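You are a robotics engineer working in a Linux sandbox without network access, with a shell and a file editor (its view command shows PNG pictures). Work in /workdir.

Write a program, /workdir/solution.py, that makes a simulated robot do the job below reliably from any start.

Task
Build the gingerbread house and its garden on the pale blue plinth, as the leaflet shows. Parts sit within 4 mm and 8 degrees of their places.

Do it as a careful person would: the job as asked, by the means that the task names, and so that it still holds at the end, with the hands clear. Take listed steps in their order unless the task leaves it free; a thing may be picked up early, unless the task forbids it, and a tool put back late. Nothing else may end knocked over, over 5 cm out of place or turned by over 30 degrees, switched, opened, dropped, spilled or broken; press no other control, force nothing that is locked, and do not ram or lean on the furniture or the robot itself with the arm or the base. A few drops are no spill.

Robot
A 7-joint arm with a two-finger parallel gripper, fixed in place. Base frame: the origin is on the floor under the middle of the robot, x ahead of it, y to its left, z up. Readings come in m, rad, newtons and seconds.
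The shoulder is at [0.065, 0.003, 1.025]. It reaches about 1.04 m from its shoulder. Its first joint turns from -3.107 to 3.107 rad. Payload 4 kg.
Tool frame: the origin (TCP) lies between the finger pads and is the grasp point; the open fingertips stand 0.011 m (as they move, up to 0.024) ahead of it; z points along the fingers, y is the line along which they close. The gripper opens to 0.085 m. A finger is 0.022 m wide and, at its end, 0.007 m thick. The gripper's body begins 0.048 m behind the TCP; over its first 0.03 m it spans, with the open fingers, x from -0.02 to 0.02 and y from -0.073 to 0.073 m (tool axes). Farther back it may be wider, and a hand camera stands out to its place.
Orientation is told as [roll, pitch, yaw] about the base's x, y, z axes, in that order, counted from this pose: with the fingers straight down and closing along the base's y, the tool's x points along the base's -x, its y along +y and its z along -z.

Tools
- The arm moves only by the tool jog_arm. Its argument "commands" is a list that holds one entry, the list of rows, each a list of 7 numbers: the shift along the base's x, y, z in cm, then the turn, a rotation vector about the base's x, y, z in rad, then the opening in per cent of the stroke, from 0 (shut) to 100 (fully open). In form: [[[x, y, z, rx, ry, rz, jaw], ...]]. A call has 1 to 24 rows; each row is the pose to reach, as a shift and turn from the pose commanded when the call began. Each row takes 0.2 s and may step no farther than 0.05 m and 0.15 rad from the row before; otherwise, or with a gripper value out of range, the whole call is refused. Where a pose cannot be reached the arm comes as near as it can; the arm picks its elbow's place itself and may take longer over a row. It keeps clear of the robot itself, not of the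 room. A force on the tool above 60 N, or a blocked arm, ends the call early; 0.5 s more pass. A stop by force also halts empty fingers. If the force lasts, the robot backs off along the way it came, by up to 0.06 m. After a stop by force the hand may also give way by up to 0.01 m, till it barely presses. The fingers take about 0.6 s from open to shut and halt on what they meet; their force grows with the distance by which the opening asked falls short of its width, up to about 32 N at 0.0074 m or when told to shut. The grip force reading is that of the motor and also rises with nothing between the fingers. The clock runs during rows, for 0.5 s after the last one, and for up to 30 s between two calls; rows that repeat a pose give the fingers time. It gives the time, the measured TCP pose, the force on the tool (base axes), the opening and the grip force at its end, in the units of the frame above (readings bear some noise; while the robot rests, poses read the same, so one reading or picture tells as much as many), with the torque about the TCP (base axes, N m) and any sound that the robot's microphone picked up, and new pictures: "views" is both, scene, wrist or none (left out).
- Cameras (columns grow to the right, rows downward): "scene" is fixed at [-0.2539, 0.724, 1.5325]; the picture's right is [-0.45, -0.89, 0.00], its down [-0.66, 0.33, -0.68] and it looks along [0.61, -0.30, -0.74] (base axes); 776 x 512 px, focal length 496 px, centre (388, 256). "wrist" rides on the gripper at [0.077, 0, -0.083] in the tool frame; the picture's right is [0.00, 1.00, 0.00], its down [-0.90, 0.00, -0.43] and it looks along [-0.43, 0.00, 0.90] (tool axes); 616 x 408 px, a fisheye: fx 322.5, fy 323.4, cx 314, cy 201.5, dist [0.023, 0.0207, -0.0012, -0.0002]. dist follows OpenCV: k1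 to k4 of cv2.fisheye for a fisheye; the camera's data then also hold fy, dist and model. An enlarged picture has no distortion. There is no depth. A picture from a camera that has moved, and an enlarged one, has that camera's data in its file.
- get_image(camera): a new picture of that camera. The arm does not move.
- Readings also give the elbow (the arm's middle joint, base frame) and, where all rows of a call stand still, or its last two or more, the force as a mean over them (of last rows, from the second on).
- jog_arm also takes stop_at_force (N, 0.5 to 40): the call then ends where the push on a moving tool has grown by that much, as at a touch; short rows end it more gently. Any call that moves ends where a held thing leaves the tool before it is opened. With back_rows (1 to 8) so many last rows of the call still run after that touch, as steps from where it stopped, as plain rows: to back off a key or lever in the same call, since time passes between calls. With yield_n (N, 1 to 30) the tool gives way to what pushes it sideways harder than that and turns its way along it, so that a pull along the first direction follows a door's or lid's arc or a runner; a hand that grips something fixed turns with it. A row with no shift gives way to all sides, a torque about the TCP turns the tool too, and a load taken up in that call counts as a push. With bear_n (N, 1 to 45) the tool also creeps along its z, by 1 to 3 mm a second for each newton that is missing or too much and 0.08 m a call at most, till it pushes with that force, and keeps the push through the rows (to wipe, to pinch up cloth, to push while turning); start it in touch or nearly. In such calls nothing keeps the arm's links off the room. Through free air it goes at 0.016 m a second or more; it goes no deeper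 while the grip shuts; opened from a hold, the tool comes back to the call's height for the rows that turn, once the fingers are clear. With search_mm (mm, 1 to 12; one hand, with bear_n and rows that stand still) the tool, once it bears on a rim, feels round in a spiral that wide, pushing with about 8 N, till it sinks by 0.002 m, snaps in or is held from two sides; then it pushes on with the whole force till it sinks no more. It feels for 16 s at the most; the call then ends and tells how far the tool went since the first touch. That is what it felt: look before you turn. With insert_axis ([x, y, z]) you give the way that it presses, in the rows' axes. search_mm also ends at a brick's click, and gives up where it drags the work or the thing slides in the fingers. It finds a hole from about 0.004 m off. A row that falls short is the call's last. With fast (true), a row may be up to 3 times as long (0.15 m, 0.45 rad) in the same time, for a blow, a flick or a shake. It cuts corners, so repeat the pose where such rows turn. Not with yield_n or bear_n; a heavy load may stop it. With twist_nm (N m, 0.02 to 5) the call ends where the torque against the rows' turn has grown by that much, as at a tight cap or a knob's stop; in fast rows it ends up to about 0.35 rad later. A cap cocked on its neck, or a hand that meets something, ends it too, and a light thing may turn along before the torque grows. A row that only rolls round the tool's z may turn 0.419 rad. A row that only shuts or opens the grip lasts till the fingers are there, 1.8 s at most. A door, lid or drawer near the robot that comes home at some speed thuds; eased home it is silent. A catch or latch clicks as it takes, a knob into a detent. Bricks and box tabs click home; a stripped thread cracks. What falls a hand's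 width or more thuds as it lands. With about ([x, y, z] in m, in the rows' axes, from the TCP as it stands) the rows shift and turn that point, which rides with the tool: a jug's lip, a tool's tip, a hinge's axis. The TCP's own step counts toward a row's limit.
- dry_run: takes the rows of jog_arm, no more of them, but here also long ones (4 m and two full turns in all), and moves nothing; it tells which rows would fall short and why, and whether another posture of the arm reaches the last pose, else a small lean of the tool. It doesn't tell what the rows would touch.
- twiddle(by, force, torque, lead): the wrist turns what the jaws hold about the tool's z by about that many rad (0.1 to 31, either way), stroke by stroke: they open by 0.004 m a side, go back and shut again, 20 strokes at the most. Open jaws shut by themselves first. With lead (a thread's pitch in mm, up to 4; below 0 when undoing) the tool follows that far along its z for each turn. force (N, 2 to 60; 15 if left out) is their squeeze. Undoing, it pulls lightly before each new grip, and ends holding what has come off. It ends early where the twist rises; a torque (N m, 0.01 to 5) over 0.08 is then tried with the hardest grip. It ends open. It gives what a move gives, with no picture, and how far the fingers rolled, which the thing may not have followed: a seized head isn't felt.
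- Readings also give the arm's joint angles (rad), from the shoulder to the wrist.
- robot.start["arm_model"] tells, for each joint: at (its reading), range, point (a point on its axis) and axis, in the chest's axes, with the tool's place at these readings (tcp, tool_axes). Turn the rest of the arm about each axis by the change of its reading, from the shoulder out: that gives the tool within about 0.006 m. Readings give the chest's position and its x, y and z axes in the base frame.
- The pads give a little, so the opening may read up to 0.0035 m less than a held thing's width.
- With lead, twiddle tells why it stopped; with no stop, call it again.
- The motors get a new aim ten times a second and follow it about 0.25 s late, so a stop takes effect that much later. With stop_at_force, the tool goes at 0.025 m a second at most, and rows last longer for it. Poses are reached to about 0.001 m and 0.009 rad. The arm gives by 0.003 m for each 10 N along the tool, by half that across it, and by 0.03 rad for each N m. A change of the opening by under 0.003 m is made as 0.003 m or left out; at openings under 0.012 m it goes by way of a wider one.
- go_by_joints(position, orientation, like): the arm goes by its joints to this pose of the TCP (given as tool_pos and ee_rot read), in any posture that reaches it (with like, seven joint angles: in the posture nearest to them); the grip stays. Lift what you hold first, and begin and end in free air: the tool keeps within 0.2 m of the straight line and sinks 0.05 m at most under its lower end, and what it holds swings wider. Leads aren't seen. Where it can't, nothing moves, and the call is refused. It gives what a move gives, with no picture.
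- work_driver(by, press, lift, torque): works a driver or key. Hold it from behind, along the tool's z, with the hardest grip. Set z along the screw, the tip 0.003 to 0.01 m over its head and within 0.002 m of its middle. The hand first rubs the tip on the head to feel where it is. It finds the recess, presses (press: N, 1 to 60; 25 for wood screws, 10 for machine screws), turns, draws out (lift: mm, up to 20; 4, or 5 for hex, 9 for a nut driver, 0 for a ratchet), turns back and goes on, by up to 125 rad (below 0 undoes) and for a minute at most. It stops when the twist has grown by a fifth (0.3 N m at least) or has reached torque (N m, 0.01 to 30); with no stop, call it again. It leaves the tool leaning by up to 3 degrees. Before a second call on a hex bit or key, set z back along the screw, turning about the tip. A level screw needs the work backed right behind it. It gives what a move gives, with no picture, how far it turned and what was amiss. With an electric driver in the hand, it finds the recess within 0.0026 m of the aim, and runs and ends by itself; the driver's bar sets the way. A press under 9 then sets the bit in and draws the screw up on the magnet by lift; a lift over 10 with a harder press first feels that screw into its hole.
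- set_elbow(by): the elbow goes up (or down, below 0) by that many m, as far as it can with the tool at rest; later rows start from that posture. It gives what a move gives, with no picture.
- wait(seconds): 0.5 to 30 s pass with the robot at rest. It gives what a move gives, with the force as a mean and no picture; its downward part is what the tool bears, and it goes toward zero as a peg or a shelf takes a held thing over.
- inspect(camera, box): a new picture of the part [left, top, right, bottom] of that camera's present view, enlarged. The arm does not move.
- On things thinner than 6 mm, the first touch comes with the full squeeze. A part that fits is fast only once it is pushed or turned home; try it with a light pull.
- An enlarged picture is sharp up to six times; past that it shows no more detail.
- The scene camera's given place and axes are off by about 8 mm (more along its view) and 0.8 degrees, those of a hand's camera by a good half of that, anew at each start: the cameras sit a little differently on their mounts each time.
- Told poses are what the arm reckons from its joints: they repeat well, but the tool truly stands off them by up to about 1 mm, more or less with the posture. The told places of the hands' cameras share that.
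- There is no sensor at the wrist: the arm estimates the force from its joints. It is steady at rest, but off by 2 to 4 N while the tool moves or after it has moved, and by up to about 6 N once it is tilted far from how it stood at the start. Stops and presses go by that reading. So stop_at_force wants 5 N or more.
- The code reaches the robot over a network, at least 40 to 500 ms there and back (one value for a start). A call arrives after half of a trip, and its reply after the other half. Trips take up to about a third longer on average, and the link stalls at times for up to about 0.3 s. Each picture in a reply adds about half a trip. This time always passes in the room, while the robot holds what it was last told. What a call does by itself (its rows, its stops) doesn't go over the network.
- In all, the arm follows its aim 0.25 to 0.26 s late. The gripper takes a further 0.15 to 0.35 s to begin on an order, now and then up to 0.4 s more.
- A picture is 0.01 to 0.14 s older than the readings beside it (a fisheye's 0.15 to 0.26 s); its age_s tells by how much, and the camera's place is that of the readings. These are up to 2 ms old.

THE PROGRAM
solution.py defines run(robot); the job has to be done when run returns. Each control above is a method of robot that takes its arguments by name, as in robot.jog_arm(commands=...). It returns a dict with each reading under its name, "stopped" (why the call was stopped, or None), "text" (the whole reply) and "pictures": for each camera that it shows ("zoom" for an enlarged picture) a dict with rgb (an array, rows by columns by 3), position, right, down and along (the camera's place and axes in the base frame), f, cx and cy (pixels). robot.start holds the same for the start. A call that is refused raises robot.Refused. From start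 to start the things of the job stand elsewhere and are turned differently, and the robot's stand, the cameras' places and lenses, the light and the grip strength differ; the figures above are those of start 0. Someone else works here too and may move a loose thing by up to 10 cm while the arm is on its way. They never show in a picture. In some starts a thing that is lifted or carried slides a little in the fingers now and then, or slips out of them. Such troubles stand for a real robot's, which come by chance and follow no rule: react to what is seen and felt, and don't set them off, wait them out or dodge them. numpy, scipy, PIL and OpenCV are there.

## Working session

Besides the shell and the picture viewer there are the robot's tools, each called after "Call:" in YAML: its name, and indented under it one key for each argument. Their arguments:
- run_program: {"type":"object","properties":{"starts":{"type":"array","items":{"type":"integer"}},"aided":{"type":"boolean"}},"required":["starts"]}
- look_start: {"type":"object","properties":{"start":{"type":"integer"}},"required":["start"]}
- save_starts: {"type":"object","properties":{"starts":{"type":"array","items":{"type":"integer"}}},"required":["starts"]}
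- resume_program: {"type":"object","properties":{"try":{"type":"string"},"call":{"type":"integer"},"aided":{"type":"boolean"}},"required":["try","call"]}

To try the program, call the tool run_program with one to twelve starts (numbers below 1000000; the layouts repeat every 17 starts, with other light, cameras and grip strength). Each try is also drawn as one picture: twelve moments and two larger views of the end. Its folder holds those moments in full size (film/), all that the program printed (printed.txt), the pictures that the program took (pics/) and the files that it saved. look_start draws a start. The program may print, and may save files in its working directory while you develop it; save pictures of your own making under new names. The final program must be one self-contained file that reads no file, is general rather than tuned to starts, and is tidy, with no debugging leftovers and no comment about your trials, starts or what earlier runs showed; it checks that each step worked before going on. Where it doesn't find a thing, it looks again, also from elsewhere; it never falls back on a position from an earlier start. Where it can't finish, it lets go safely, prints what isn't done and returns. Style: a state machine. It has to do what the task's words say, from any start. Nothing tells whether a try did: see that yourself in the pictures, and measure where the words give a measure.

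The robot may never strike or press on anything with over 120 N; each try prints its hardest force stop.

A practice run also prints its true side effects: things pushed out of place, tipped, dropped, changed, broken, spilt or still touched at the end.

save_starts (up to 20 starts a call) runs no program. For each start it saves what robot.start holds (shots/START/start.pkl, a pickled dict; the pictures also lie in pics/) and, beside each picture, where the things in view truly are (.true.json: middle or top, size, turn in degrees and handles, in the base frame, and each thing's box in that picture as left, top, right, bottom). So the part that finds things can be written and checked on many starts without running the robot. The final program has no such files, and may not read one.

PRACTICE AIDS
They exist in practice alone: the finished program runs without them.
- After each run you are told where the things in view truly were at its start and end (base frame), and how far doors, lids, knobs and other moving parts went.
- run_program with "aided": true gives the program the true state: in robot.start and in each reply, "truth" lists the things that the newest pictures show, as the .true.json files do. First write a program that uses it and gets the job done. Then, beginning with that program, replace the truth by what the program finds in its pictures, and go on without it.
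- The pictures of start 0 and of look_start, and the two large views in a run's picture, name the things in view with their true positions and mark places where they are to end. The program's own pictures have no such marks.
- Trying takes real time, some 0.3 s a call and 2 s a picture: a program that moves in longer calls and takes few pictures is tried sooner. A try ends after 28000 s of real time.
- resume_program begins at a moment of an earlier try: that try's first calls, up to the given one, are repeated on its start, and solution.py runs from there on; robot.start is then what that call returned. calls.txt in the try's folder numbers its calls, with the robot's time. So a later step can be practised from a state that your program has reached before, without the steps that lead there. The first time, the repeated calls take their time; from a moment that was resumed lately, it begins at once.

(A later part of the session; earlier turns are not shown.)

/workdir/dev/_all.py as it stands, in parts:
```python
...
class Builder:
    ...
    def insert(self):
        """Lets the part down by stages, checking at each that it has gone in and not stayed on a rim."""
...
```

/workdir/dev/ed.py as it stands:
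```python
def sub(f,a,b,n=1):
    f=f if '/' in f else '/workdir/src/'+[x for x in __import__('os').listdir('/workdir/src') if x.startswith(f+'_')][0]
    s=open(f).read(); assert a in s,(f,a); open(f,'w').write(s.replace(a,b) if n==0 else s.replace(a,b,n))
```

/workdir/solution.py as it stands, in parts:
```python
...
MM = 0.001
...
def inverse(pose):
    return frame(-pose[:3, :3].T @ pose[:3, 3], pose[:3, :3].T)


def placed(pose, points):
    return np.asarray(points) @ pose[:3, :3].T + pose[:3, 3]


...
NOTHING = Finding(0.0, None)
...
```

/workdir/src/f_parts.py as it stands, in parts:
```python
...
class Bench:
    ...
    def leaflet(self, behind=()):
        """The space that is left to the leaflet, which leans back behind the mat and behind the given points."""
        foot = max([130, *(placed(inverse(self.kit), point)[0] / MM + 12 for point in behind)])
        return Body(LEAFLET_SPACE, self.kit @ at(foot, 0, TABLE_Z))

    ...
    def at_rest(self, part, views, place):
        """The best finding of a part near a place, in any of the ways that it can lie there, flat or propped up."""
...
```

```bash
cd /workdir && diff -r src src_bak10 | head -150; grep -n "FOUND" src/*.py
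```

```text
diff -r src/c_vision.py src_bak10/c_vision.py
19d18
< USUAL_BLUE = np.array([0.06, 0.12, 0], np.float32)
25,26c24,25
<     The thing may lie in a shadow that takes up to `shade` off its brightness.  Where the red alone is overexposed,
<     the thing may be any amount redder than it looks, and may as well be the mat, which is as pale as icing.
---
>     The thing may lie in a shadow that takes up to `shade` off its brightness.  In a bright picture, wafer and the
>     wood round it may be redder than the camera can show.
28c27
<     features, clipped = (logs - white) @ TO_FEATURES, (logs[..., 0] > GLARE) & (logs[..., 1] < GLARE)
---
>     features, clipped = (logs - white) @ TO_FEATURES, (logs[..., 0] > GLARE) * (colour == "wafer")
32a32
>         off[..., 0] += np.clip(-off[..., 0], 0, 0.25 * clipped)
34,36c34
<         off[clipped, 0] = np.maximum(off[clipped, 0], 0)
<         breadth = np.where(clipped, 0.3, deviation[0]) * deviation[1:].prod()
<         return np.exp(-0.5 * ((off / deviation) ** 2).sum(-1)) / breadth
---
>         return np.exp(-0.5 * ((off / deviation) ** 2).sum(-1)) / deviation.prod()
39,40c37
<     mat = clipped * density("icing") if colour != "icing" and clipped.any() else 0
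<     return own / (own + mat + sum(density(name) for name in BACKGROUND - {colour}) + 3)
---
>     return own / (own + sum(density(name) for name in BACKGROUND - {colour}) + 3)
diff -r src/i_builder.py src_bak10/i_builder.py
64c64
<         """Takes the plinth's blue as the reference for a camera's colours, making up for what is overexposed of it."""
---
>         """Takes the plinth's blue as the reference for a camera's colours."""
68,69c68
<         white = np.median(np.vstack(logs), 0)
<         self.cameras.whites[camera] = np.where(white > GLARE, np.maximum(white, white[2] + USUAL_BLUE), white)
---
>         self.cameras.whites[camera] = np.median(np.vstack(logs), 0)
src/i_builder.py:8:FOUND = 0.3
src/i_builder.py:168:                part.pose = pose if merit > FOUND else None
src/i_builder.py:211:        if finding.merit < FOUND:
src/i_builder.py:228:        if finding.merit < (FOUND if part.home is None and self.tries["search"] < 2 else part.seen):
src/i_builder.py:334:        in_the_air = merit > FOUND and gaps([part.body], self.bench.bodies(part), ROOMY).min() > 4 * MM
```

```bash
cd /workdir && cat src/f_parts.py
```

```text
# ---------------------------------------------------------------------------------------------------- the parts

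# A grip is a width in mm, how many mm short of it the jaws are driven at each try, the force that then holds,
# how freely the part may shift in it, along and about the axes of the pads, and the force that may have harmed it.
Grip = collections.namedtuple("Grip", "width shortfalls firm play harmful", defaults=[1.0, math.inf])
Grasp = collections.namedtuple("Grasp", "pose grip cost")
# Twins are turns that leave a part the same, rests the ways it can lie, stages the heights by which it is let down,
# and wedges the ways it can stick in the mouth of its socket.
Kind = collections.namedtuple("Kind", "shape colour grasps twins rests stages wedges", defaults=[()])

# Plates break, and gumdrops and the wafer roll dent in a hard grip, so the jaws only just close on them.
# A candy stick is hard to see between the fingers, but bears a grip in which it hardly shifts.
PLATE_GRIP = Grip(PLATE, (0.5, 0.5, 0.5, 0.5, 0.6, 0.6, 0.7, 0.8), 2.2, harmful=12)
GUMDROP_GRIP = Grip(18, (1.2, 1.4, 1.4, 1.5, 1.6), 1.9, (0.35, 1, 1, 1, 0.35, 1))
CANDY_GRIP = Grip(10, (3.0, 3.5, 4.0), 9.0, 0.25)
ROLL_GRIP = Grip(14, (0.95, 1.05, 1.1, 1.1, 1.1, 1.15), 0.8)
KNOB_GRIP = Grip(18, (2.0, 2.5, 3.0), 6.5)
CHIMNEY_FACE_GRIP, CHIMNEY_SIDE_GRIP = (Grip(width, (1.5, 2.0, 2.5), 5.5) for width in (22, 36))
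TAB_STAGES = (TAB_DEPTH + 4, TAB_DEPTH - 5, 0)
GUMDROP_DEPTH = 13.0


def grasps(grip, heights, leans=(0,), across=0, offsets=(0,), past=0, cost=0.0):
    """Ways to hold a part with a grip.

    The fingertips reach `past` mm beyond one of the heights, best the first; the tool leans in the plane of its pads.
    """
    return [Grasp(at(yaw=across) @ at(x=offset, z=height, pitch=lean) @ at(yaw=side, roll=180)
                  @ at(z=past - fingertip(grip.width)), grip,
                  cost + min(3.0, (lean / 30) ** 2) + abs(height - heights[0]) / 5 + abs(offset) / 25)
            for height, lean, offset, side in itertools.product(
                heights, sorted({sign * lean for lean in leans for sign in (1, -1)}), offsets, (0, 180))]


def spins(count):
    return [at(yaw=360 * k / count) for k in range(count)]


def on_rim(shape):
    """The ways a plate can stand with one end of its tab, or with both, on the rim of its slot."""
    x, _, z = shape.corners.T / MM
    if z.min() > -1:
        return []
    shoulder, foot = x[np.abs(z) < 0.1].max(), x[z < 0.1 - TAB_DEPTH].max()
    tilt = math.atan2(TAB_DEPTH, shoulder + foot) / DEG
    return [at(x=end * shoulder, pitch=end * tilt) @ at(x=-end * shoulder) for end in (1, -1)] + [at(z=TAB_DEPTH)]


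def plate_kind(shape, colour, heights, twins=1, stages=TAB_STAGES, offsets=(0,)):
    holds = grasps(PLATE_GRIP, heights, (0, 12, 22, 32, 42), offsets=offsets)
    return Kind(shape, colour, holds, spins(twins), [at(roll=90)], stages, on_rim(shape))


def gumdrop_kind(shape, colour):
    holds = (grasps(GUMDROP_GRIP, (12,), (0, 12)) + grasps(GUMDROP_GRIP, (10.5,), (24, 35, 48, 56))
             + grasps(GUMDROP_GRIP, (12,), (72, 90, 108), past=3))
    return Kind(shape, colour, holds, spins(24), [at(), at(pitch=90)], (GUMDROP_DEPTH + 4, GUMDROP_DEPTH - 8.5),
                [spin @ at(z=GUMDROP_DEPTH, pitch=29) @ at(z=-3) for spin in spins(10)])


WALLS = plate_kind(WALL, "ginger", (29, 35), 2, offsets=(0, 8, -8, 16, -16, 26, -26))
DARK_TREES = plate_kind(DARK_TREE, "fir", (26, 30), 2)
LIGHT_TREES = plate_kind(LIGHT_TREE, "lime", (51.5, 54), 2, (54, 43, 18, 0))
FENCES = plate_kind(FENCE, "wafer", (6, 10), 2)
CANDIES = Kind(CANDY, "icing", grasps(CANDY_GRIP, (24,), (0, 15, 30)) + grasps(CANDY_GRIP, (32,), (64,), past=-0.8),
               spins(24), [at(pitch=90)], TAB_STAGES)
PANELS = Kind(PANEL, "ginger", [grasp for across, cost in ((0, 0), (45, 0.8), (90, 1.2), (135, 0.8))
                                for height, lean in ((7.5, 0), (10, 15), (12.5, 30))
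                                for grasp in grasps(KNOB_GRIP, (height,), (lean,), across, cost=cost + lean / 12)],
              spins(2), [at()], (16, 0))
ROLLS = Kind(ROLL, "wafer", [grasp for heights, lean in (((-3, -2.2), 0), ((-2,), 12), ((-0.5,), 24), ((1.5,), 36))
                             for grasp in grasps(ROLL_GRIP, heights, (lean,), offsets=(0, 14, -14, 28, -28, 36, -36))],
             [spin @ at(roll=angle) for spin in spins(2) for angle in (0, 11, -11)], [at()], (10, 0))
CHIMNEYS = Kind(CHIMNEY, "chocolate", grasps(CHIMNEY_FACE_GRIP, (20.5, 24), (0, 15, 45))
                + grasps(CHIMNEY_SIDE_GRIP, (20.5, 16), (0, 15, 45), 90, cost=0.3)
                + grasps(CHIMNEY_FACE_GRIP, (25,), (70, 90, 110, 135), past=2)
                + grasps(CHIMNEY_SIDE_GRIP, (20,), (70, 90, 110, 135, 180), 90, past=2),
                spins(2), [at(), at(roll=90), at(pitch=90), at(roll=180)], (23, 0))


def lying(shape, rest, place):
    """The pose of a shape that is turned as `rest` and lies on a level surface, with its middle over a place."""
    middle, lowest = placed(rest, shape.middle), placed(rest, shape.corners)[:, 2].min()
    return shifted(rest, place - [middle[0], middle[1], lowest])


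class Part:
    """One part of the house: where the kit offers it, where it belongs on the plinth, and where it is.

    A finding of it counts from the merit `seen` on; pale parts take on the plinth's blue and never rate high.
    `mishaps` are the tool's poses at which something went wrong, `misses` the places where it was sought in vain.
    """

    def __init__(self, name, kind, goal, home=None):
        self.name, self.kind, self.shape, self.goal, self.home = name, kind, kind.shape, goal, home
        self.pose, self.held, self.done = None, None, False
        self.seen = 0.09 if self.shape in (FENCE, CANDY) else 0.15
        self.mishaps, self.misses = [], []

    @property
    def body(self):
        return Body(self.shape, self.pose)


def parts_in_order():
    """The parts in the order of the leaflet's steps."""
    def racked(x, y):
        return at(x, y, 0, -90)

    def roof(side):
        return at(30, 0, RIDGE_Z, roll=-side * ROOF_SLOPE) @ at(y=side * 33.8)

    return [
        Part("door gable", plate_kind(DOOR_GABLE, "ginger", (63,)), at(-16, 0, 0, -90), racked(55, 235)),
        Part("window gable", plate_kind(WINDOW_GABLE, "ginger", (63,)), at(76, 0, 0, -90), racked(100, 235)),
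        Part("right wall", WALLS, at(30, -46.5), racked(55, 360)),
        Part("left wall", WALLS, at(30, 46.5), racked(100, 360)),
        Part("left roof panel", PANELS, roof(1)),
        Part("right roof panel", PANELS, roof(-1)),
        Part("ridge roll", ROLLS, at(30, 0, 99)),
        Part("chimney", CHIMNEYS, at(62, 0, 89, 90)),
        Part("right dark tree half", DARK_TREES, at(40, -106, 0, -90), racked(10, 285)),
        Part("left dark tree half", DARK_TREES, at(40, 106, 0, -90), racked(10, 370)),
        Part("left light tree half", LIGHT_TREES, at(40, 106), at(-120, -200, MAT_Z + 1, -90)),
        Part("right light tree half", LIGHT_TREES, at(40, -106), at(-120, -285, MAT_Z + 1, -90)),
        Part("door", plate_kind(DOOR, "crimson", (16, 20), 2, offsets=(0, 5, -5)), at(-40, -18), racked(10, 200)),
        Part("figure", plate_kind(FIGURE, "ginger", (28, 33)), at(-40, 75, 0, -90), racked(-35, 200)),
        Part("orange gumdrop", gumdrop_kind(ORANGE_GUMDROP, "orange"), at(-42, -70, -GUMDROP_DEPTH)),
        Part("purple gumdrop", gumdrop_kind(PURPLE_GUMDROP, "purple"), at(-42, -108, -GUMDROP_DEPTH)),
        Part("right candy stick", CANDIES, at(-86, -30), racked(-110, 330)),
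        Part("left candy stick", CANDIES, at(-86, 30), racked(-110, 380)),
        Part("right fence", FENCES, at(-86, -75, 0, -90), racked(-35, 285)),
        Part("left fence", FENCES, at(-86, 75, 0, -90), racked(-35, 370))]


# The table, the mat, the rack, the candy sticks' stand, the light trees' stands and the roll's cradle.
FIXTURES = [Shape([(corners, "wood") for corners in pieces]) for pieces in (
    [box((-400, 500), 900, (-60, TABLE_Z))], [box((-170, 130), 420, (TABLE_Z, MAT_Z))],
    [box((-55, 120), (165, 410), (MAT_Z, -1))], [box((-130, -90), (310, 400), (MAT_Z, -1))],
    [box(x, y, (MAT_Z, z)) + [-120, place, 0] for place in (-200, -285) for x, y, z in ((12, 3.5, 8), (10, 21, -11))],
    [box(2.5, 2.5, (MAT_Z, -12)) + [x, y, 0] for x in (-65, -45) for y in (-195, -275)])]


class Bench:
    """What is known of the kit on the table."""

    def __init__(self, kit):
        self.kit, self.parts = kit, parts_in_order()
        self.plinth = Body(PLINTH, kit)
        self.fixtures = [self.plinth] + [Body(shape, kit) for shape in FIXTURES]
        for part in self.parts:
            part.pose = None if part.home is None else kit @ part.home

    def point(self, x, y, z):
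        return placed(self.kit, np.array([x, y, z]) * MM)

    def goal(self, part):
        return self.plinth.pose @ part.goal

    def move_plinth(self, pose):
        """Notes that the plinth has slid to a pose, with all that stands on it."""
        for part in self.parts:
            if part.done:
                part.pose = pose @ inverse(self.plinth.pose) @ part.pose
        self.plinth.pose = pose

    def part_bodies(self, but=None):
        return [part.body for part in self.parts if part is not but and part.pose is not None]

    def bodies(self, but=None):
        return self.fixtures + self.part_bodies(but)

    def leaflet(self, behind=()):
        """The space that is left to the leaflet, which leans back behind the mat and behind the given points."""
        foot = max([130, *(placed(inverse(self.kit), point)[0] / MM + 12 for point in behind)])
        return Body(LEAFLET_SPACE, self.kit @ at(foot, 0, TABLE_Z))

    def ground(self, point):
        """The point on the plinth, the rack, the mat or the table that lies under or over a point."""
        x, y, _ = placed(inverse(self.kit), point)
        tops = [placed(self.kit, [x, y, body.shape.high[2]]) for body in self.fixtures[:5]]
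        solid = [top for top, body in zip(tops, self.fixtures) if body.distance(top[None], MM) < 0.5 * MM]
        return max([placed(self.kit, [x, y, TABLE_Z * MM]), *solid], key=lambda top: top[2])

    def sightings(self, part, views, around=None):
        """The places where a patch of the part's colour stands out most, over the table or near a point."""
        cell, others = 4 * MM, self.part_bodies(part)
        xs, ys = np.arange(-0.25, 0.28, cell), np.arange(-0.64, 0.64, cell)
        if around is not None:
            xs, ys = (np.arange(-0.16, 0.16, cell) + middle for middle in placed(inverse(self.kit), around)[:2])
        plane, votes, voters = self.kit @ at(z=-7), 0.0, 0.5
        for view in views:
            logs, inside = view.flattened(view.logs, plane, xs, ys)
            free = inside * view.flattened(view.free_of(others), plane, xs, ys)[0]
            votes, voters = votes + free * likeness(logs, view.white, part.kind.colour), voters + free
        size, grid = np.sort(part.shape.high - part.shape.low), np.stack(np.meshgrid(xs, ys), -1)
        here, round_about = (cv2.GaussianBlur(votes / voters, (0, 0), share * size[1] / cell) for share in (0.25, 1))
        chart = here - 0.8 * round_about
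        for _ in range(5 + len(part.misses)):
            strength, place = chart.max(), grid.reshape(-1, 2)[chart.argmax()]
            if strength < 0.06:
                return
            for _ in range(6):
                patch = np.linalg.norm(grid - place, axis=2) < part.shape.radius + 2 * cell
                place = np.average(grid[patch], 0, np.maximum(chart[patch] - 0.4 * strength, 1e-9))
            chart[patch | (chart == strength)] = 0
            yield self.ground(placed(plane, [*place, 0]))

    def measure(self, part, pose, views, mm):
        """Measures a part that may lie so many mm from a pose."""
        body = Body(part.shape, pose)
        finding = measure(body, views, self.bodies(part), spread(mm, mm, 2, 3.5, 3.5, 2 * mm), frame(body.middle))
        return self.settled(part, finding)

    def settled(self, part, finding):
        """A finding, brought onto the surface that the part lies on, unless the part may stick in its socket.

        One that has the part sunk into the plinth beside that socket counts for less.
        """
        shape, (pose, feet) = part.shape, levelled(part.shape, finding.pose)
        gap = min(body.distance(feet, 5 * MM) for body in self.fixtures[:5])
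        if abs(gap) < 4.5 * MM and np.linalg.norm((pose - self.goal(part))[:2, 3]) > 8 * MM:
            pose = shifted(pose, -gap * UP)
        corners = placed(inverse(self.plinth.pose) @ pose, shape.corners)
        sunk = (PLINTH.distance(corners) < -1.5 * MM) & (shape.distance(placed(inverse(part.goal), corners)) > 3 * MM)
        return Finding(finding.merit / (2 if sunk.any() else 1), pose)

    def props(self, place, reach):
        """How a thing at a place may lean on a step within its reach: its tilts, each with the floor under it."""
        for way in (self.kit @ spins(4))[:, :3, 0]:
            floor, step = (self.ground(place + side * reach * way)[2] for side in (-1, 1))
            for span in (1.5 * reach, 0.8 * reach) if step - floor > 10 * MM else ():
                tilt = turn(np.cross(way, UP) * math.asin(min(0.8, (step - floor) / span)))
                yield frame(rotation=tilt), np.r_[place[:2], floor]

    def at_rest(self, part, views, place):
        """The best finding of a part near a place, in any of the ways that it can lie there, flat or propped up."""
        others, shape = self.bodies(part), part.shape
        views = [view for view in views if view.sees(place[None] + 10 * MM * UP, others)[0]]
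        views = sorted(views, key=lambda view: np.linalg.norm(view.eye - place) / view.focal[0])[:5]
        steps = np.linspace(-1, 1, 5) * max(7 * MM, 0.2 * shape.radius)
        shifts, best = np.array(list(itertools.product(steps, steps, [0]))), NOTHING
        for tilt, floor in [(np.eye(4), place), *self.props(place, shape.radius)] if views else ():
            for rest in part.kind.rests:
                poses = [lying(shape, tilt @ spin @ rest, floor) for spin in spins(24)]
                scores = np.array([agreement(Body(shape, pose), views, (), shifts) for pose in poses])
                starts = [shifted(poses[k], shifts[scores[k].argmax()]) for k in np.argsort(-scores.max(1))[:3]]
                best = best_of([best, *(self.measure(part, start, views, 3.5) for start in starts)])
            if not 0.05 < best.merit < 0.4:
                break
        return best

    def seatings(self, part, views):
        """Findings of a part in its place in the house, wedged over that as far as there is room, and in the kit."""
        goal, others = self.goal(part), self.part_bodies(part)
        seats = [goal] + [goal @ wedge for wedge in part.kind.wedges
                          if gaps([Body(part.shape, goal @ wedge)], others, MM).min() > -2 * MM]
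        seats += [] if part.home is None else [self.kit @ part.home]
        return [self.measure(part, seat, views, 2) for seat in seats]

    def locate(self, part, views, around=None):
        """The best finding of a part that lies loose, anywhere or near a point.

        A place at which a close look has not borne the part out counts only as a last resort.
        """
        def weighed(place):
            finding = self.at_rest(part, views, place)
            doubtful = any(np.linalg.norm((place - miss)[:2]) < 0.6 * part.shape.radius for miss in part.misses)
            return finding._replace(merit=min(finding.merit, 0.2)) if doubtful else finding

        return best_of(map(weighed, self.sightings(part, views, around)))

    def sits_right(self, part, pose):
        """Whether a part at a pose is within what the task allows of its place, with some margin."""
        goal = self.goal(part)
        miss = np.linalg.norm(placed(pose - goal, part.shape.middle))
        axes = [0] if part.shape is ROLL else [2] if len(part.kind.twins) > 2 else [0, 2]
        return miss < 3.4 * MM and all(abs(goal[:3, axis] @ pose[:3, axis]) > math.cos(7 * DEG) for axis in axes)

    def topmost(self, part):
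        """The topmost of the placed parts that rest on a part and on each other, or else the part itself."""
        lifted = Body(part.shape, shifted(part.pose, 6 * MM * UP))
        resting = [other for other in self.parts[self.parts.index(part) + 1:]
                   if other.done and gaps([lifted], [other.body], MM)[0] < -2 * MM]
        return self.topmost(resting[-1]) if resting else part
```

```bash
cd /workdir && cat src/i_builder.py
```

```text
# ---------------------------------------------------------------------------------------------------- the job

PLINTH_TOP = np.array(list(itertools.product(range(-95, 96, 10), range(-130, 131, 10), [0]))) * MM
GENTLY = {"speed": 0.025, "stop_at_force": 12}
NUDGES = [(0, 0), (0, 0), (0, -0.9), (0, 0.9), (1.4, 0), (-1.4, 0)]
FOUND = 0.3
MOST_ATTEMPTS = 8


class Builder:
    """The state machine.  Each state is a method that does one step, checks it, and returns the next state."""

    def __init__(self, robot):
        self.robot = robot
        self.arm = Arm(robot)
        self.cameras = Cameras(robot, self.arm)
        self.kit = self.bench = self.planner = None
        self.part = self.plan = None
        self.holding, self.held_width, self.anchor = False, None, None
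        self.drift, self.plinth_in_doubt = np.eye(4), False
        self.attempts, self.tries = collections.Counter(), collections.Counter()

    def run(self):
        state = self.find_kit
        while state is not None:
            try:
                state = state()
            except (Stopped, self.robot.Refused) as trouble:
                state = functools.partial(self.recover, trouble)

    def again(self, what, most):
        """Counts one more try at something, and tells whether that is still allowed."""
        self.tries[what] += 1
        return self.tries[what] <= most

    # ------------------------------------------------------------------------------------------------ helpers

    def heading_of(self, point):
        x, y, _ = point - self.arm.shoulder
        return math.atan2(y, x)

    def stand_by(self, heading):
        """Brings the tool high over the table with the elbow up, toward a heading but clear of the robot's mast."""
        side, wish = -math.copysign(1, self.arm.joints[6]), np.clip(heading, -1.2, 1.2)
        for heading, reach, twist in itertools.product((wish, wish / 2), (0.44, 0.5), (1.2, 0.6, 2.0, -1.2)):
            goal = frame(self.arm.shoulder + [reach * math.cos(heading), reach * math.sin(heading), 0.03],
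                         turn(UP * (heading + side * twist)) @ DOWN)
            with contextlib.suppress(self.robot.Refused):
                return self.arm.swing(goal)
        return self.arm.travel(self.arm.course(self.arm.aim, goal))

    def go(self, goal):
        """Takes the hand up, across and down to a pose, clear of everything."""
        first, *arch = self.planner.crossing(goal, self.part if self.holding else None)
        if first[2, 3] > self.arm.aim[2, 3] + 1 * MM:
            self.arm.move(first)
        self.arm.travel(arch)
        if np.linalg.norm(arch[-1][:3, 3] - goal[:3, 3]) > 0.1 * MM:
            self.arm.move(goal)

    def balance(self, camera, views):
        """Takes the plinth's blue as the reference for a camera's colours, making up for what is overexposed of it."""
        points, bodies = placed(self.kit, PLINTH_TOP), self.bench.part_bodies() if self.bench else ()
        pixels = [view.project(points[view.sees(points, bodies)]) for view in views]
        logs = [view.sample(view.logs, seen[None])[0] for view, seen in zip(views, pixels) if len(seen)]
        white = np.median(np.vstack(logs), 0)
        self.cameras.whites[camera] = np.where(white > GLARE, np.maximum(white, white[2] + USUAL_BLUE), white)
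        for view in views:
            view.white = self.cameras.whites[camera]

    def look_around(self, target, distance, count, part=None):
        """Wrist pictures of a point from several sides; enlarged ones if they are of a part."""
        views = []
        for tool in self.planner.viewpoints(target, distance, count, part):
            self.go(tool)
            self.arm.rest()
            views.append(self.cameras.whole("wrist") if part is None else self.close_up("wrist", part.body, 0.02))
        return views

    def close_up(self, camera, body, margin=0.012):
        """An enlarged picture of a body, which may lie in the hand's shadow."""
        corners = box(*zip(body.shape.low - margin, body.shape.high + margin))
        view = self.cameras.close_up(camera, placed(body.pose, corners))
        view.shade = 1.0
        return view

    def close_ups(self, body):
        return [self.close_up(camera, body) for camera in ("wrist", "scene") if self.cameras.whites[camera] is not None]

    def track(self, part, views, pivot, usual, possible, *more):
        return track(part.body, views, self.bench.bodies(part), pivot, spread(*usual), spread(*possible), *more)

    # ------------------------------------------------------------------------------------------------ getting ready

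    def find_kit(self):
        """Finds the plinth roughly, in the scene camera's picture or else in the wrist camera's."""
        heading = self.heading_of(self.arm.pose[:3, 3])
        for camera, change in (("scene", None), ("scene", 0.8), ("wrist", None), ("scene", -0.8), ("wrist", None)):
            if change is not None:
                self.stand_by(heading + change)
            result = find_plinth(self.cameras.whole(camera), self.arm.shoulder, range(0, 360, 5))
            if result.quality > 0.68:
                self.kit = result.pose
                return self.calibrate
        return self.finish

    def calibrate(self):
        """Looks at the plinth from five sides, to learn just where it is and how the wrist camera sits."""
        self.stand_by(self.heading_of(self.arm.pose[:3, 3]))
        side, tools, views, plinths = -math.copysign(1, self.arm.joints[6]), [], [], []
        for heading, tilt in ((90, 0.15), (70, 0.7), (180, 0.3), (-90, 0.15), (-70, 0.7)):
            middle = self.kit[:3, 3]
            tool = self.cameras.tool_for(middle, 0.29, self.heading_of(middle) + side * heading * DEG, tilt)
            self.arm.travel(self.arm.course(self.arm.aim, tool))
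            self.arm.rest()
            view = self.cameras.whole("wrist")
            result = fit(Body(PLINTH, self.kit), [view], spread(6, 6, 6, 1, 1, 1))
            if result.quality < 0.68:
                yaw = round(math.atan2(self.kit[1, 0], self.kit[0, 0]) / DEG)
                result = find_plinth(view, self.arm.shoulder, (yaw - 3, yaw, yaw + 3))
            result = fit(Body(PLINTH, result.pose), [view], spread(2, 2, 2, 0.7, 0.7, 0.7))
            if result.quality > 0.68:
                self.kit = result.pose
                tools.append(view.pose @ inverse(self.cameras.mount))
                views.append(view)
                plinths.append(result.pose)
        residual = math.inf
        if len(views) > 3:
            error, self.kit, residual = calibrate(tools, views, plinths, self.cameras.mount)
        if residual > 1 * MM:
            return self.find_kit if self.again("calibration", 2) else self.finish
        self.cameras.errors["wrist"] = error
        for view in views:
            view.pose = view.pose @ error
        self.balance("wrist", views)
        self.bench = Bench(self.kit)
        self.planner = Planner(self.arm, self.cameras, self.bench)
        return functools.partial(self.survey, views)

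    def register_scene(self):
        """Learns from the plinth how the scene camera sits, if it now has a good view of it."""
        view = self.close_up("scene", self.bench.plinth, 0.025)
        bodies, top = self.bench.part_bodies(), placed(self.kit, PLINTH_TOP)
        yaw = round(math.atan2(self.kit[1, 0], self.kit[0, 0]) / DEG)
        result = find_plinth(view, self.arm.shoulder, (yaw - 3, yaw, yaw + 3))
        result = fit(Body(PLINTH, result.pose), [view], spread(2, 2, 4, 0.7, 0.7, 0.7))
        correction = self.kit @ inverse(result.pose)
        view.pose, told = correction @ view.pose, view.pose
        if result.quality > 0.65 and view.sees(top, bodies).mean() > 0.75:
            self.cameras.errors["scene"] = self.cameras.errors["scene"] @ inverse(told) @ view.pose
            self.balance("scene", [view])

    def survey(self, views=()):
        """Looks over the whole table for the parts that lie loose."""
        views = list(views)
        for side in (1, -1):
            views += self.look_around(self.bench.point(0, side * 330, MAT_Z), 0.38, 2)
            if self.cameras.whites["scene"] is None:
                self.register_scene()
            if self.cameras.whites["scene"] is not None:
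                far_side = self.kit @ at(y=-side * 300)
                views.append(self.cameras.close_up("scene", placed(far_side, box(210, 230, 20) * MM)))
        for part in self.bench.parts:
            if part.pose is None:
                merit, pose = self.bench.locate(part, views)
                part.pose = pose if merit > FOUND else None
        return self.choose

    def follow_plinth(self, views):
        """Measures the plinth again, since it may have been pushed."""
        bench = self.bench
        for _ in range(2):
            merit, pose = track(bench.plinth, views, bench.part_bodies(), bench.plinth.pose,
                                spread(3, 3, 0.01, 0.001, 0.001, 1), spread(15, 15, 0.01, 0.001, 0.001, 5.5))
            if merit > 0.2 and farthest_shift(PLINTH, bench.plinth.pose, pose) > 1.5 * MM:
                bench.move_plinth(pose)

    def check_plinth(self):
        """Looks from three sides whether the plinth is still where it was."""
        self.plinth_in_doubt = False
        self.follow_plinth(self.look_around(self.bench.plinth.middle, 0.3, 3))
        return self.choose

    # ------------------------------------------------------------------------------------------------ one part

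    def choose(self):
        """Takes up the first part that is not in its place yet."""
        if self.plinth_in_doubt:
            return self.check_plinth
        self.part = next((part for part in self.bench.parts if not part.done), None)
        if self.part is None:
            return self.review
        self.tries.clear()
        self.attempts[self.part.name] += 1
        if self.attempts[self.part.name] > MOST_ATTEMPTS:
            return self.finish
        if self.part.pose is None:
            return self.search
        return self.reach if self.part.home is not None and self.attempts[self.part.name] == 1 else self.examine

    def search(self, around=None):
        """Looks for the part near a point, and then all over the table."""
        part, bench, finding = self.part, self.bench, NOTHING
        part.pose = None
        if around is not None:
            around = bench.ground(around)
            views = self.look_around(around, 0.3, 3)
            finding = best_of([bench.locate(part, views, around), *bench.seatings(part, views)])
        if finding.merit < FOUND:
            distance = 0.3 + 0.03 * (self.attempts[part.name] % 3)
            views = [view for y in (-430, -220, 0, 220, 430)
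                     for view in self.look_around(bench.point(0, y, 0), distance, 2)]
            finding = best_of([finding, bench.locate(part, views), *bench.seatings(part, views)])
        if finding.merit < part.seen:
            return self.choose
        part.pose = finding.pose
        return self.examine

    def examine(self):
        """Measures the part from close by, from two sides."""
        part, bench, place = self.part, self.bench, self.part.body.middle
        views = self.look_around(place, 0.2, 2, part)
        finding = bench.settled(part, self.track(part, views, frame(place), (2, 2, 2, 3.5, 3.5, 4), (4, 4, 2, 4, 4, 8)))
        if finding.merit < 0.6:
            finding = best_of([finding, bench.at_rest(part, views, bench.ground(place)), *bench.seatings(part, views)])
        if finding.merit < (FOUND if part.home is None and self.tries["search"] < 2 else part.seen):
            part.misses.append(place)
            return functools.partial(self.search, place) if self.again("search", 3) else self.choose
        part.pose = finding.pose
        if np.linalg.norm(part.body.middle - place) > 15 * MM and self.again("examine", 3):
            return self.examine
        part.done = bench.sits_right(part, part.pose)
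        return self.choose if part.done else self.reach

    def sight_part(self):
        """Measures the part under the hand again, and tells the finding."""
        self.arm.rest()
        views, pivot = [self.close_up("wrist", self.part.body)], frame(self.part.body.middle)
        return self.track(self.part, views, pivot, (1.2, 1.2, 0.5, 1, 1, 2), (4, 4, 0.5, 1, 1, 5))

    def reach(self):
        """Plans the part's move, or first the removal of what rests on it, and brings the open fingers down."""
        part = self.part = self.bench.topmost(self.part)
        self.plan = self.planner.removal(part) if part.done else self.planner.plan(part)
        if self.plan is None:
            return self.choose
        part.pose, self.arm.opening = self.plan.pick.pose, self.plan.pick.opening
        self.go(raised(part.pose @ self.plan.grasp.pose, 45))
        merit, pose = self.sight_part()
        moved = farthest_shift(part.shape, part.pose, pose)
        if merit > part.seen:
            part.pose = pose
        if merit < part.seen or moved > 6 * MM:
            return self.examine if self.again("reach", 3) else self.choose
        tool = part.pose @ self.plan.grasp.pose
        self.arm.move(raised(tool, 32), tool, **GENTLY)
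        return self.grip

    def grip(self):
        """Closes the fingers on the part, no harder than it needs; a plate has to stand midway between them."""
        part, arm, grip = self.part, self.arm, self.plan.grasp.grip
        merit, pose = self.sight_part()
        if merit > part.seen:
            if np.linalg.norm(pose[:3, 3] - part.pose[:3, 3]) > 5 * MM:
                return self.let_go
            part.pose = pose
            aside = placed(inverse(arm.pose) @ pose @ self.plan.grasp.pose, 12 * MM * UP)[1]
            if grip is PLATE_GRIP and abs(aside) > 0.5 * MM:
                arm.move(shifted(arm.aim, aside * arm.pose[:3, 1]), **GENTLY)
        for count, shortfall in enumerate(grip.shortfalls):
            if count:
                arm.grip(grip.width + 6)
            arm.grip(grip.width - shortfall)
            if arm.squeeze > grip.harmful:
                break
            if arm.squeeze > grip.firm * max(0.5, 1 - 0.12 * count) and arm.width < grip.width + 2.5:
                part.held, part.done = inverse(arm.pose) @ part.pose, False
                self.holding, self.held_width, self.anchor = True, arm.width, part.held
                if part.home is not None and self.attempts[part.name] == 1 and not self.tries:
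                    part.home[:2, 3] = (inverse(self.kit) @ part.pose)[:2, 3]
                return self.lift
        return self.let_go

    def lift(self):
        """Lifts the part out of its slot or off the table."""
        start = self.arm.aim
        free = self.arm.feel(raised(start, 32), GENTLY["speed"], GENTLY["stop_at_force"])
        if (not free or self.arm.squeeze < 0.4) and not self.sight_held():
            return self.lost
        if free:
            return self.carry
        self.arm.feel(start, 0.02, 6)
        return self.let_go

    def carry(self):
        """Carries the part to where its way into its place begins."""
        self.go(self.plan.place.route[0] @ inverse(self.part.held))
        return self.approach

    def sight_plinth(self):
        """Measures over the plinth how far the tool truly stands off its told pose."""
        plinth = self.bench.plinth
        pose, quality = fit(plinth, [self.cameras.whole("wrist")], spread(0.7, 0.7, 0.7, 0.1, 0.1, 0.2),
                            self.bench.part_bodies())
        self.plinth_in_doubt |= quality < 0.3 or farthest_shift(PLINTH, plinth.pose, pose) > 3 * MM
        return plinth.pose @ inverse(pose) if quality > 0.4 else np.eye(4)

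    def sight_held(self, suspects=()):
        """Measures the part in the hand, and tells whether it is still held.

        Each fit starts from where the part was gripped or has last clearly slid to, so that errors don't add up.
        Between the pads a part turns, or slides up or down, much more readily than it slides sideways.
        """
        part, arm, grip = self.part, self.arm, self.plan.grasp.grip
        arm.rest()
        self.drift = self.sight_plinth() if self.plan.final else np.eye(4)
        tool = self.drift @ arm.pose
        part.pose = tool @ self.anchor
        views = self.close_ups(part.body)
        views[0].pose = self.drift @ views[0].pose
        for view in views:
            view.blockers[0].pose = tool
        usual, possible = np.array([(0.5, 0.4, 1.5, 0.7, 2, 1.2), (2.2, 0.5, 4, 0.7, 6, 1.5)]) * grip.play
        pads = tool @ at(z=fingertip(grip.width) - 8, pitch=math.atan2(-tool[2, 0], -tool[2, 2]) / DEG)
        merit, pose = self.track(part, views, pads, usual, possible, 3.5, suspects)
        change = motion_of(inverse(part.pose) @ pose)
        slid = np.linalg.norm(change[:3]) > 2.5 * MM or np.linalg.norm(change[3:]) > 3 * DEG
        if merit > 0.8 * part.seen:
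            part.held = inverse(tool) @ pose
            self.anchor = part.held if slid else self.anchor
        part.pose = tool @ part.held
        in_the_air = merit > FOUND and gaps([part.body], self.bench.bodies(part), ROOMY).min() > 4 * MM
        return arm.squeeze > 0.9 or in_the_air or merit > part.seen and (arm.squeeze > 0.4 or not slid)

    def tool_at(self, pose):
        """The pose to tell the arm for the held part to be at a pose."""
        return inverse(self.drift) @ pose @ inverse(self.part.held)

    def approach(self):
        """Brings the part right over its place."""
        if not self.sight_held():
            return self.lost
        for pose in self.plan.place.route:
            self.arm.move(self.tool_at(pose), speed=0.06, stop_at_force=12)
        return self.align

    def align(self):
        """Measures the part over its place until it stands true."""
        if not self.sight_held():
            return self.lost
        if self.arm.width > self.held_width + 1.2:
            raise Stopped(f"the {self.part.name} is caught and pries the fingers open")
        entry = self.tool_at(self.plan.place.route[-1])
        miss = motion_of(inverse(entry @ self.part.held) @ self.arm.pose @ self.part.held)
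        if (np.linalg.norm(miss[:2]) > 1.2 * MM or np.linalg.norm(miss[3:]) > 2 * DEG) and self.again("align", 8):
            self.arm.move(entry, **GENTLY)
            return self.align
        return self.insert

    def headroom(self, pose):
        """How many mm short of a pose the held part must stay for the fingers to keep off everything."""
        fingers, bodies = hand(round(self.arm.width), False), self.bench.bodies(self.part)
        return next((rise for rise in range(6) if gaps([Body(fingers, raised(pose, rise) @ inverse(self.part.held))],
                                                       bodies, MM).min() > 0), 6)

    def insert(self):
        """Lets the part down by stages, checking at each that it has gone in and not stayed on a rim."""
        place, (x, y) = self.plan.place, NUDGES[self.tries["level miss"]]
        goal = place.goal @ at(x + np.clip(1.3 * self.tries["tilted miss"], -2.6, 2.6), y)
        wedges = self.part.kind.wedges if self.plan.grasp.grip is PLATE_GRIP else ()
        self.arm.move(self.tool_at(raised(goal, place.stages[0] - 1.5)), **GENTLY)
        for height in place.stages[1:]:
            target = raised(goal, height + self.headroom(raised(goal, height)))
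            tool = shifted(self.arm.aim, (self.tool_at(target) - self.arm.aim)[2, 3] * UP)
            self.arm.feel(tool, 0.012, 8)
            if not self.sight_held([place.goal @ wedge for wedge in wedges]):
                return self.lost
            held_back = height != place.stages[-1] and (self.arm.pose - tool)[2, 3] > 3 * MM
            if held_back or (inverse(target) @ self.part.pose)[2, 3] > 3 * MM:
                return self.withdraw
        return self.release

    def withdraw(self):
        """Lifts a part that did not go in, for another try: toward its lower end, if the other stayed on a rim."""
        tilt = motion_of(inverse(self.plan.place.goal) @ self.part.pose)[4]
        self.tries.update({"tilted miss": np.sign(tilt)} if abs(tilt) > 2.5 * DEG else {"level miss": 1})
        retry = self.again("insert", len(NUDGES) - 1)
        if not retry and not self.plan.final:
            return self.release
        rise = (self.tool_at(self.plan.place.route[-1]) - self.arm.aim)[2, 3]
        self.arm.move(shifted(self.arm.aim, max(0.0, rise + 1 * MM) * UP), speed=0.03)
        return self.align if retry else self.set_aside

    def release(self):
        """Opens the fingers and draws them off the part."""
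        place = self.plan.place
        self.part.pose, self.holding = place.goal, False
        self.arm.grip(place.opening)
        self.arm.move(shifted(self.arm.aim, place.retreat), speed=0.05, stop_at_force=12)
        return self.check if self.plan.final else self.choose

    def confirm(self, part, views):
        """Measures a part that should be in its place, and notes whether it clearly is."""
        findings = [self.track(part, views, part.pose, (1.2, 1.2, 1.2, 2, 2, 2), (3, 3, 3, 3, 3, 3))]
        findings += self.bench.seatings(part, views) if part.kind.wedges else []
        merit, pose = best_of(findings)
        doubt = best_of(finding for finding in findings if not self.bench.sits_right(part, finding.pose)).merit
        part.pose = pose if merit > part.seen else part.pose
        part.done = merit > 2 * part.seen and doubt < 0.85 * merit

    def check(self):
        """Looks whether the part has stayed in its place."""
        self.arm.rest()
        self.confirm(self.part, self.close_ups(self.part.body))
        if not self.part.done:
            self.beware(self.plan.place.goal)
        return self.choose

    # ------------------------------------------------------------------------------------------------ trouble

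    def beware(self, pose):
        """Bears in mind that the present grasp did not work with the part at a pose."""
        self.part.mishaps.append(pose @ self.plan.grasp.pose)

    def back_out(self):
        """Takes a held part that is over or in its place back along its way in."""
        entry, *way_out = map(self.tool_at, self.plan.place.route[::-1])
        x, y, rise = (entry - self.arm.aim)[:3, 3]
        if math.hypot(x, y) < 8 * MM and rise > -8 * MM:
            self.arm.move(shifted(self.arm.aim, max(0.0, rise) * UP), *way_out, **GENTLY)

    def let_go(self):
        """Opens the fingers where they are, and lifts them clear."""
        self.holding = False
        self.beware(self.plan.pick.pose)
        self.arm.grip(self.plan.pick.opening)
        self.arm.move(raised(self.arm.aim, 50), speed=0.05)
        return self.choose

    def lost(self):
        """The part has left the fingers."""
        print(f"the {self.part.name} has left the fingers")
        self.holding, self.part.pose, place = False, None, self.arm.pose[:3, 3]
        self.beware(self.plan.pick.pose)
        self.arm.grip(self.plan.place.opening)
        self.arm.move(raised(self.arm.aim, 45), speed=0.05, stop_at_force=12)
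        return functools.partial(self.search, place) if self.again("loss", 2) else self.choose

    def set_aside(self):
        """Takes a part that will not go into its place to the rack or to a free spot, for a new grasp."""
        self.beware(self.plan.place.goal)
        self.back_out()
        place = self.planner.refuge(self.part, self.plan.grasp)
        if place is None:
            return self.finish
        self.plan = self.plan._replace(place=place, final=False)
        self.tries.clear()
        return self.carry

    def recover(self, trouble):
        """After a move that ended early: backs off, and goes on from what the hand then holds."""
        print(f"stopped: {trouble}")
        if not self.again("recovery", 6):
            return self.finish
        if self.holding and not self.sight_held():
            return self.lost
        if not self.holding and self.plan is not None:
            self.arm.opening = max(self.arm.opening, self.plan.place.opening)
        self.arm.back_off()
        if self.bench is None:
            return self.find_kit
        if self.part is None and not any(part.done for part in self.bench.parts):
            return self.survey
        if self.holding:
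            self.back_out()
            return self.set_aside if self.tries["recovery"] > 2 and self.plan.final else self.carry
        if self.plan is not None and self.part is not None:
            self.beware(self.plan.pick.pose)
        return self.choose

    # ------------------------------------------------------------------------------------------------ the end

    def review(self):
        """Looks over the house from several sides, and takes up again whatever is no longer in its place."""
        self.attempts["review"] += 1
        if self.attempts["review"] > 2:
            return self.finish
        views = [view for y in (-60, 60) for view in self.look_around(self.bench.point(0, y, 25), 0.26, 3)]
        self.follow_plinth(views)
        for part in self.bench.parts:
            if part.home is None or self.bench.topmost(part) is part:
                self.confirm(part, views)
        return self.finish if all(part.done for part in self.bench.parts) else self.choose

    def finish(self):
        """Leaves the hand empty and clear of the house, and tells what is not done."""
        with contextlib.suppress(Stopped, self.robot.Refused):
            if self.holding:
                bottom = placed(self.arm.pose @ self.part.held, self.part.shape.corners)[:, 2].min()
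                drop = bottom - self.bench.ground(self.arm.pose[:3, 3])[2]
                self.arm.feel(shifted(self.arm.aim, -drop * UP), 0.02, 5)
                self.holding = False
                self.arm.grip(self.plan.place.opening)
                self.arm.move(raised(self.arm.aim, 50), speed=0.05)
        with contextlib.suppress(Stopped, self.robot.Refused):
            for tool in self.planner.viewpoints(self.bench.point(-60, -250, 0), 0.36, 1) if self.planner else ():
                self.go(tool)
        missing = [part.name for part in (self.bench.parts if self.bench else parts_in_order()) if not part.done]
        print(f"not done: {', '.join(missing)}" if missing else "the house and its garden are built")


def run(robot):
    Builder(robot).run()
```

```bash
cd /workdir && python - <<'EOF'
import sys
sys.path.insert(0,'dev')
from ed import sub
sub('i_builder', "FOUND = 0.3\n", "") if False else None
print(open('dev/ed.py').read())
EOF
cat dev/sm.sh; cat dev/mk.py; grep -n "NOTHING" src/*.py | head -3
```

```text
def sub(f,a,b,n=1):
    f=f if '/' in f else '/workdir/src/'+[x for x in __import__('os').listdir('/workdir/src') if x.startswith(f+'_')][0]
    s=open(f).read(); assert a in s,(f,a); open(f,'w').write(s.replace(a,b) if n==0 else s.replace(a,b,n))

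#!/bin/bash
# sm.sh RUNPREFIX : the unusual events of each run
for d in /workdir/runs/$1*; do echo "== $(basename $d) $(tail -1 $d/calls.txt)"; awk '
/^\[/{st=$4; if($4=="reach"||$4=="examine"){p=$5" "$6" "$7; sub(/ w[0-9].*/,"",p)}}
/^\[/&&$4~/^(search|withdraw|let_go|lost|recover|set_aside|check_plinth)$/{printf "%s %s(%s); ",$1,$4,p}
/^\[/&&$4=="grip"&&/False$/{printf "%s detour(%s); ",$1,p}
/^\[/&&$4=="examine"&&prev=="choose"&&last~/done=False/&&prev2=="check"{printf "%s recheck(%s); ",$1,p}
/SOUND|REFUSED|SHORT|Traceback/{printf "%s(%s,%s); ",$1,st,p}
/^\[/{prev2=prev;prev=$4;last=$0}
END{print ""}' $d/log.txt | cut -c1-${2:-900}; done
"""mk.py [stop=N] [resume=RUNDIR:K] [final]"""
import sys,glob,pickle
o=dict(a.split('=') if '=' in a else (a,1) for a in sys.argv[1:])
s=''.join(open(f).read() for f in sorted(glob.glob('/workdir/src/[a-y]_*.py')))
if 'final' not in o:
    s+=open('/workdir/dev/z_dev.py').read()
    if 'stop' in o: s+=f"STOP_AFTER={o['stop']}\n"
    if 'skip' in o: s+='SKIP=True\n'
    if 'resume' in o:
        d,k=o['resume'].split(':');d=glob.glob(f'/workdir/runs/{d}*')[0];L=pickle.load(open(d+'/log.pkl','rb'))
        S=[x for x in L['snaps'] if sum(q[1] for q in x['parts'])==int(k)][0] if not k.startswith('c') else [x for x in L['snaps'] if x['calls']==int(k[1:])][0]
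        S['start']=L['start'];s+=f"RESUME={pickle.dumps(S).hex()!r}\n";print(d,'call',S['calls'])
    if 'extra' in o: s+=open('/workdir/dev/'+o['extra']).read()
open('/workdir/solution.py','w').write(s);compile(s,'s','exec')
src/c_vision.py:254:NOTHING = Finding(0.0, None)
src/c_vision.py:258:    return max([NOTHING, *findings], key=lambda finding: finding.merit)
src/f_parts.py:244:        shifts, best = np.array(list(itertools.product(steps, steps, [0]))), NOTHING
```

```bash
cd /workdir && python - <<'EOF'
import sys
sys.path.insert(0,'dev')
from ed import sub
sub('i', "FOUND = 0.3\n", "")
sub('f', '''

class Bench:
''', '''
FOUND = 0.3


class Bench:
''')
sub('f', '''        A place at which a close look has not borne the part out counts only as a last resort.
        """
        def weighed(place):
            finding = self.at_rest(part, views, place)
''', '''        A place at which a close look has not borne the part out counts only as a last resort, and a faint finding
        far behind the mat not at all, since it may be a drawing on the leaflet.
        """
        def weighed(place):
            finding = self.at_rest(part, views, place)
            if finding.merit < FOUND and placed(inverse(self.kit), place)[0] > 170 * MM:
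                return NOTHING
''')
EOF
sed -n 160,175p src/f_parts.py; awk 'length>120' src/*.py; python dev/mk.py; python -m pyflakes solution.py 2>&1 | head
```

```text
    def goal(self, part):
        return self.plinth.pose @ part.goal

    def move_plinth(self, pose):
        """Notes that the plinth has slid to a pose, with all that stands on it."""
        for part in self.parts:
            if part.done:
                part.pose = pose @ inverse(self.plinth.pose) @ part.pose
        self.plinth.pose = pose

    def part_bodies(self, but=None):
        return [part.body for part in self.parts if part is not but and part.pose is not None]

    def bodies(self, but=None):
        return self.fixtures + self.part_bodies(but)
python3.13: No module named pyflakes
```

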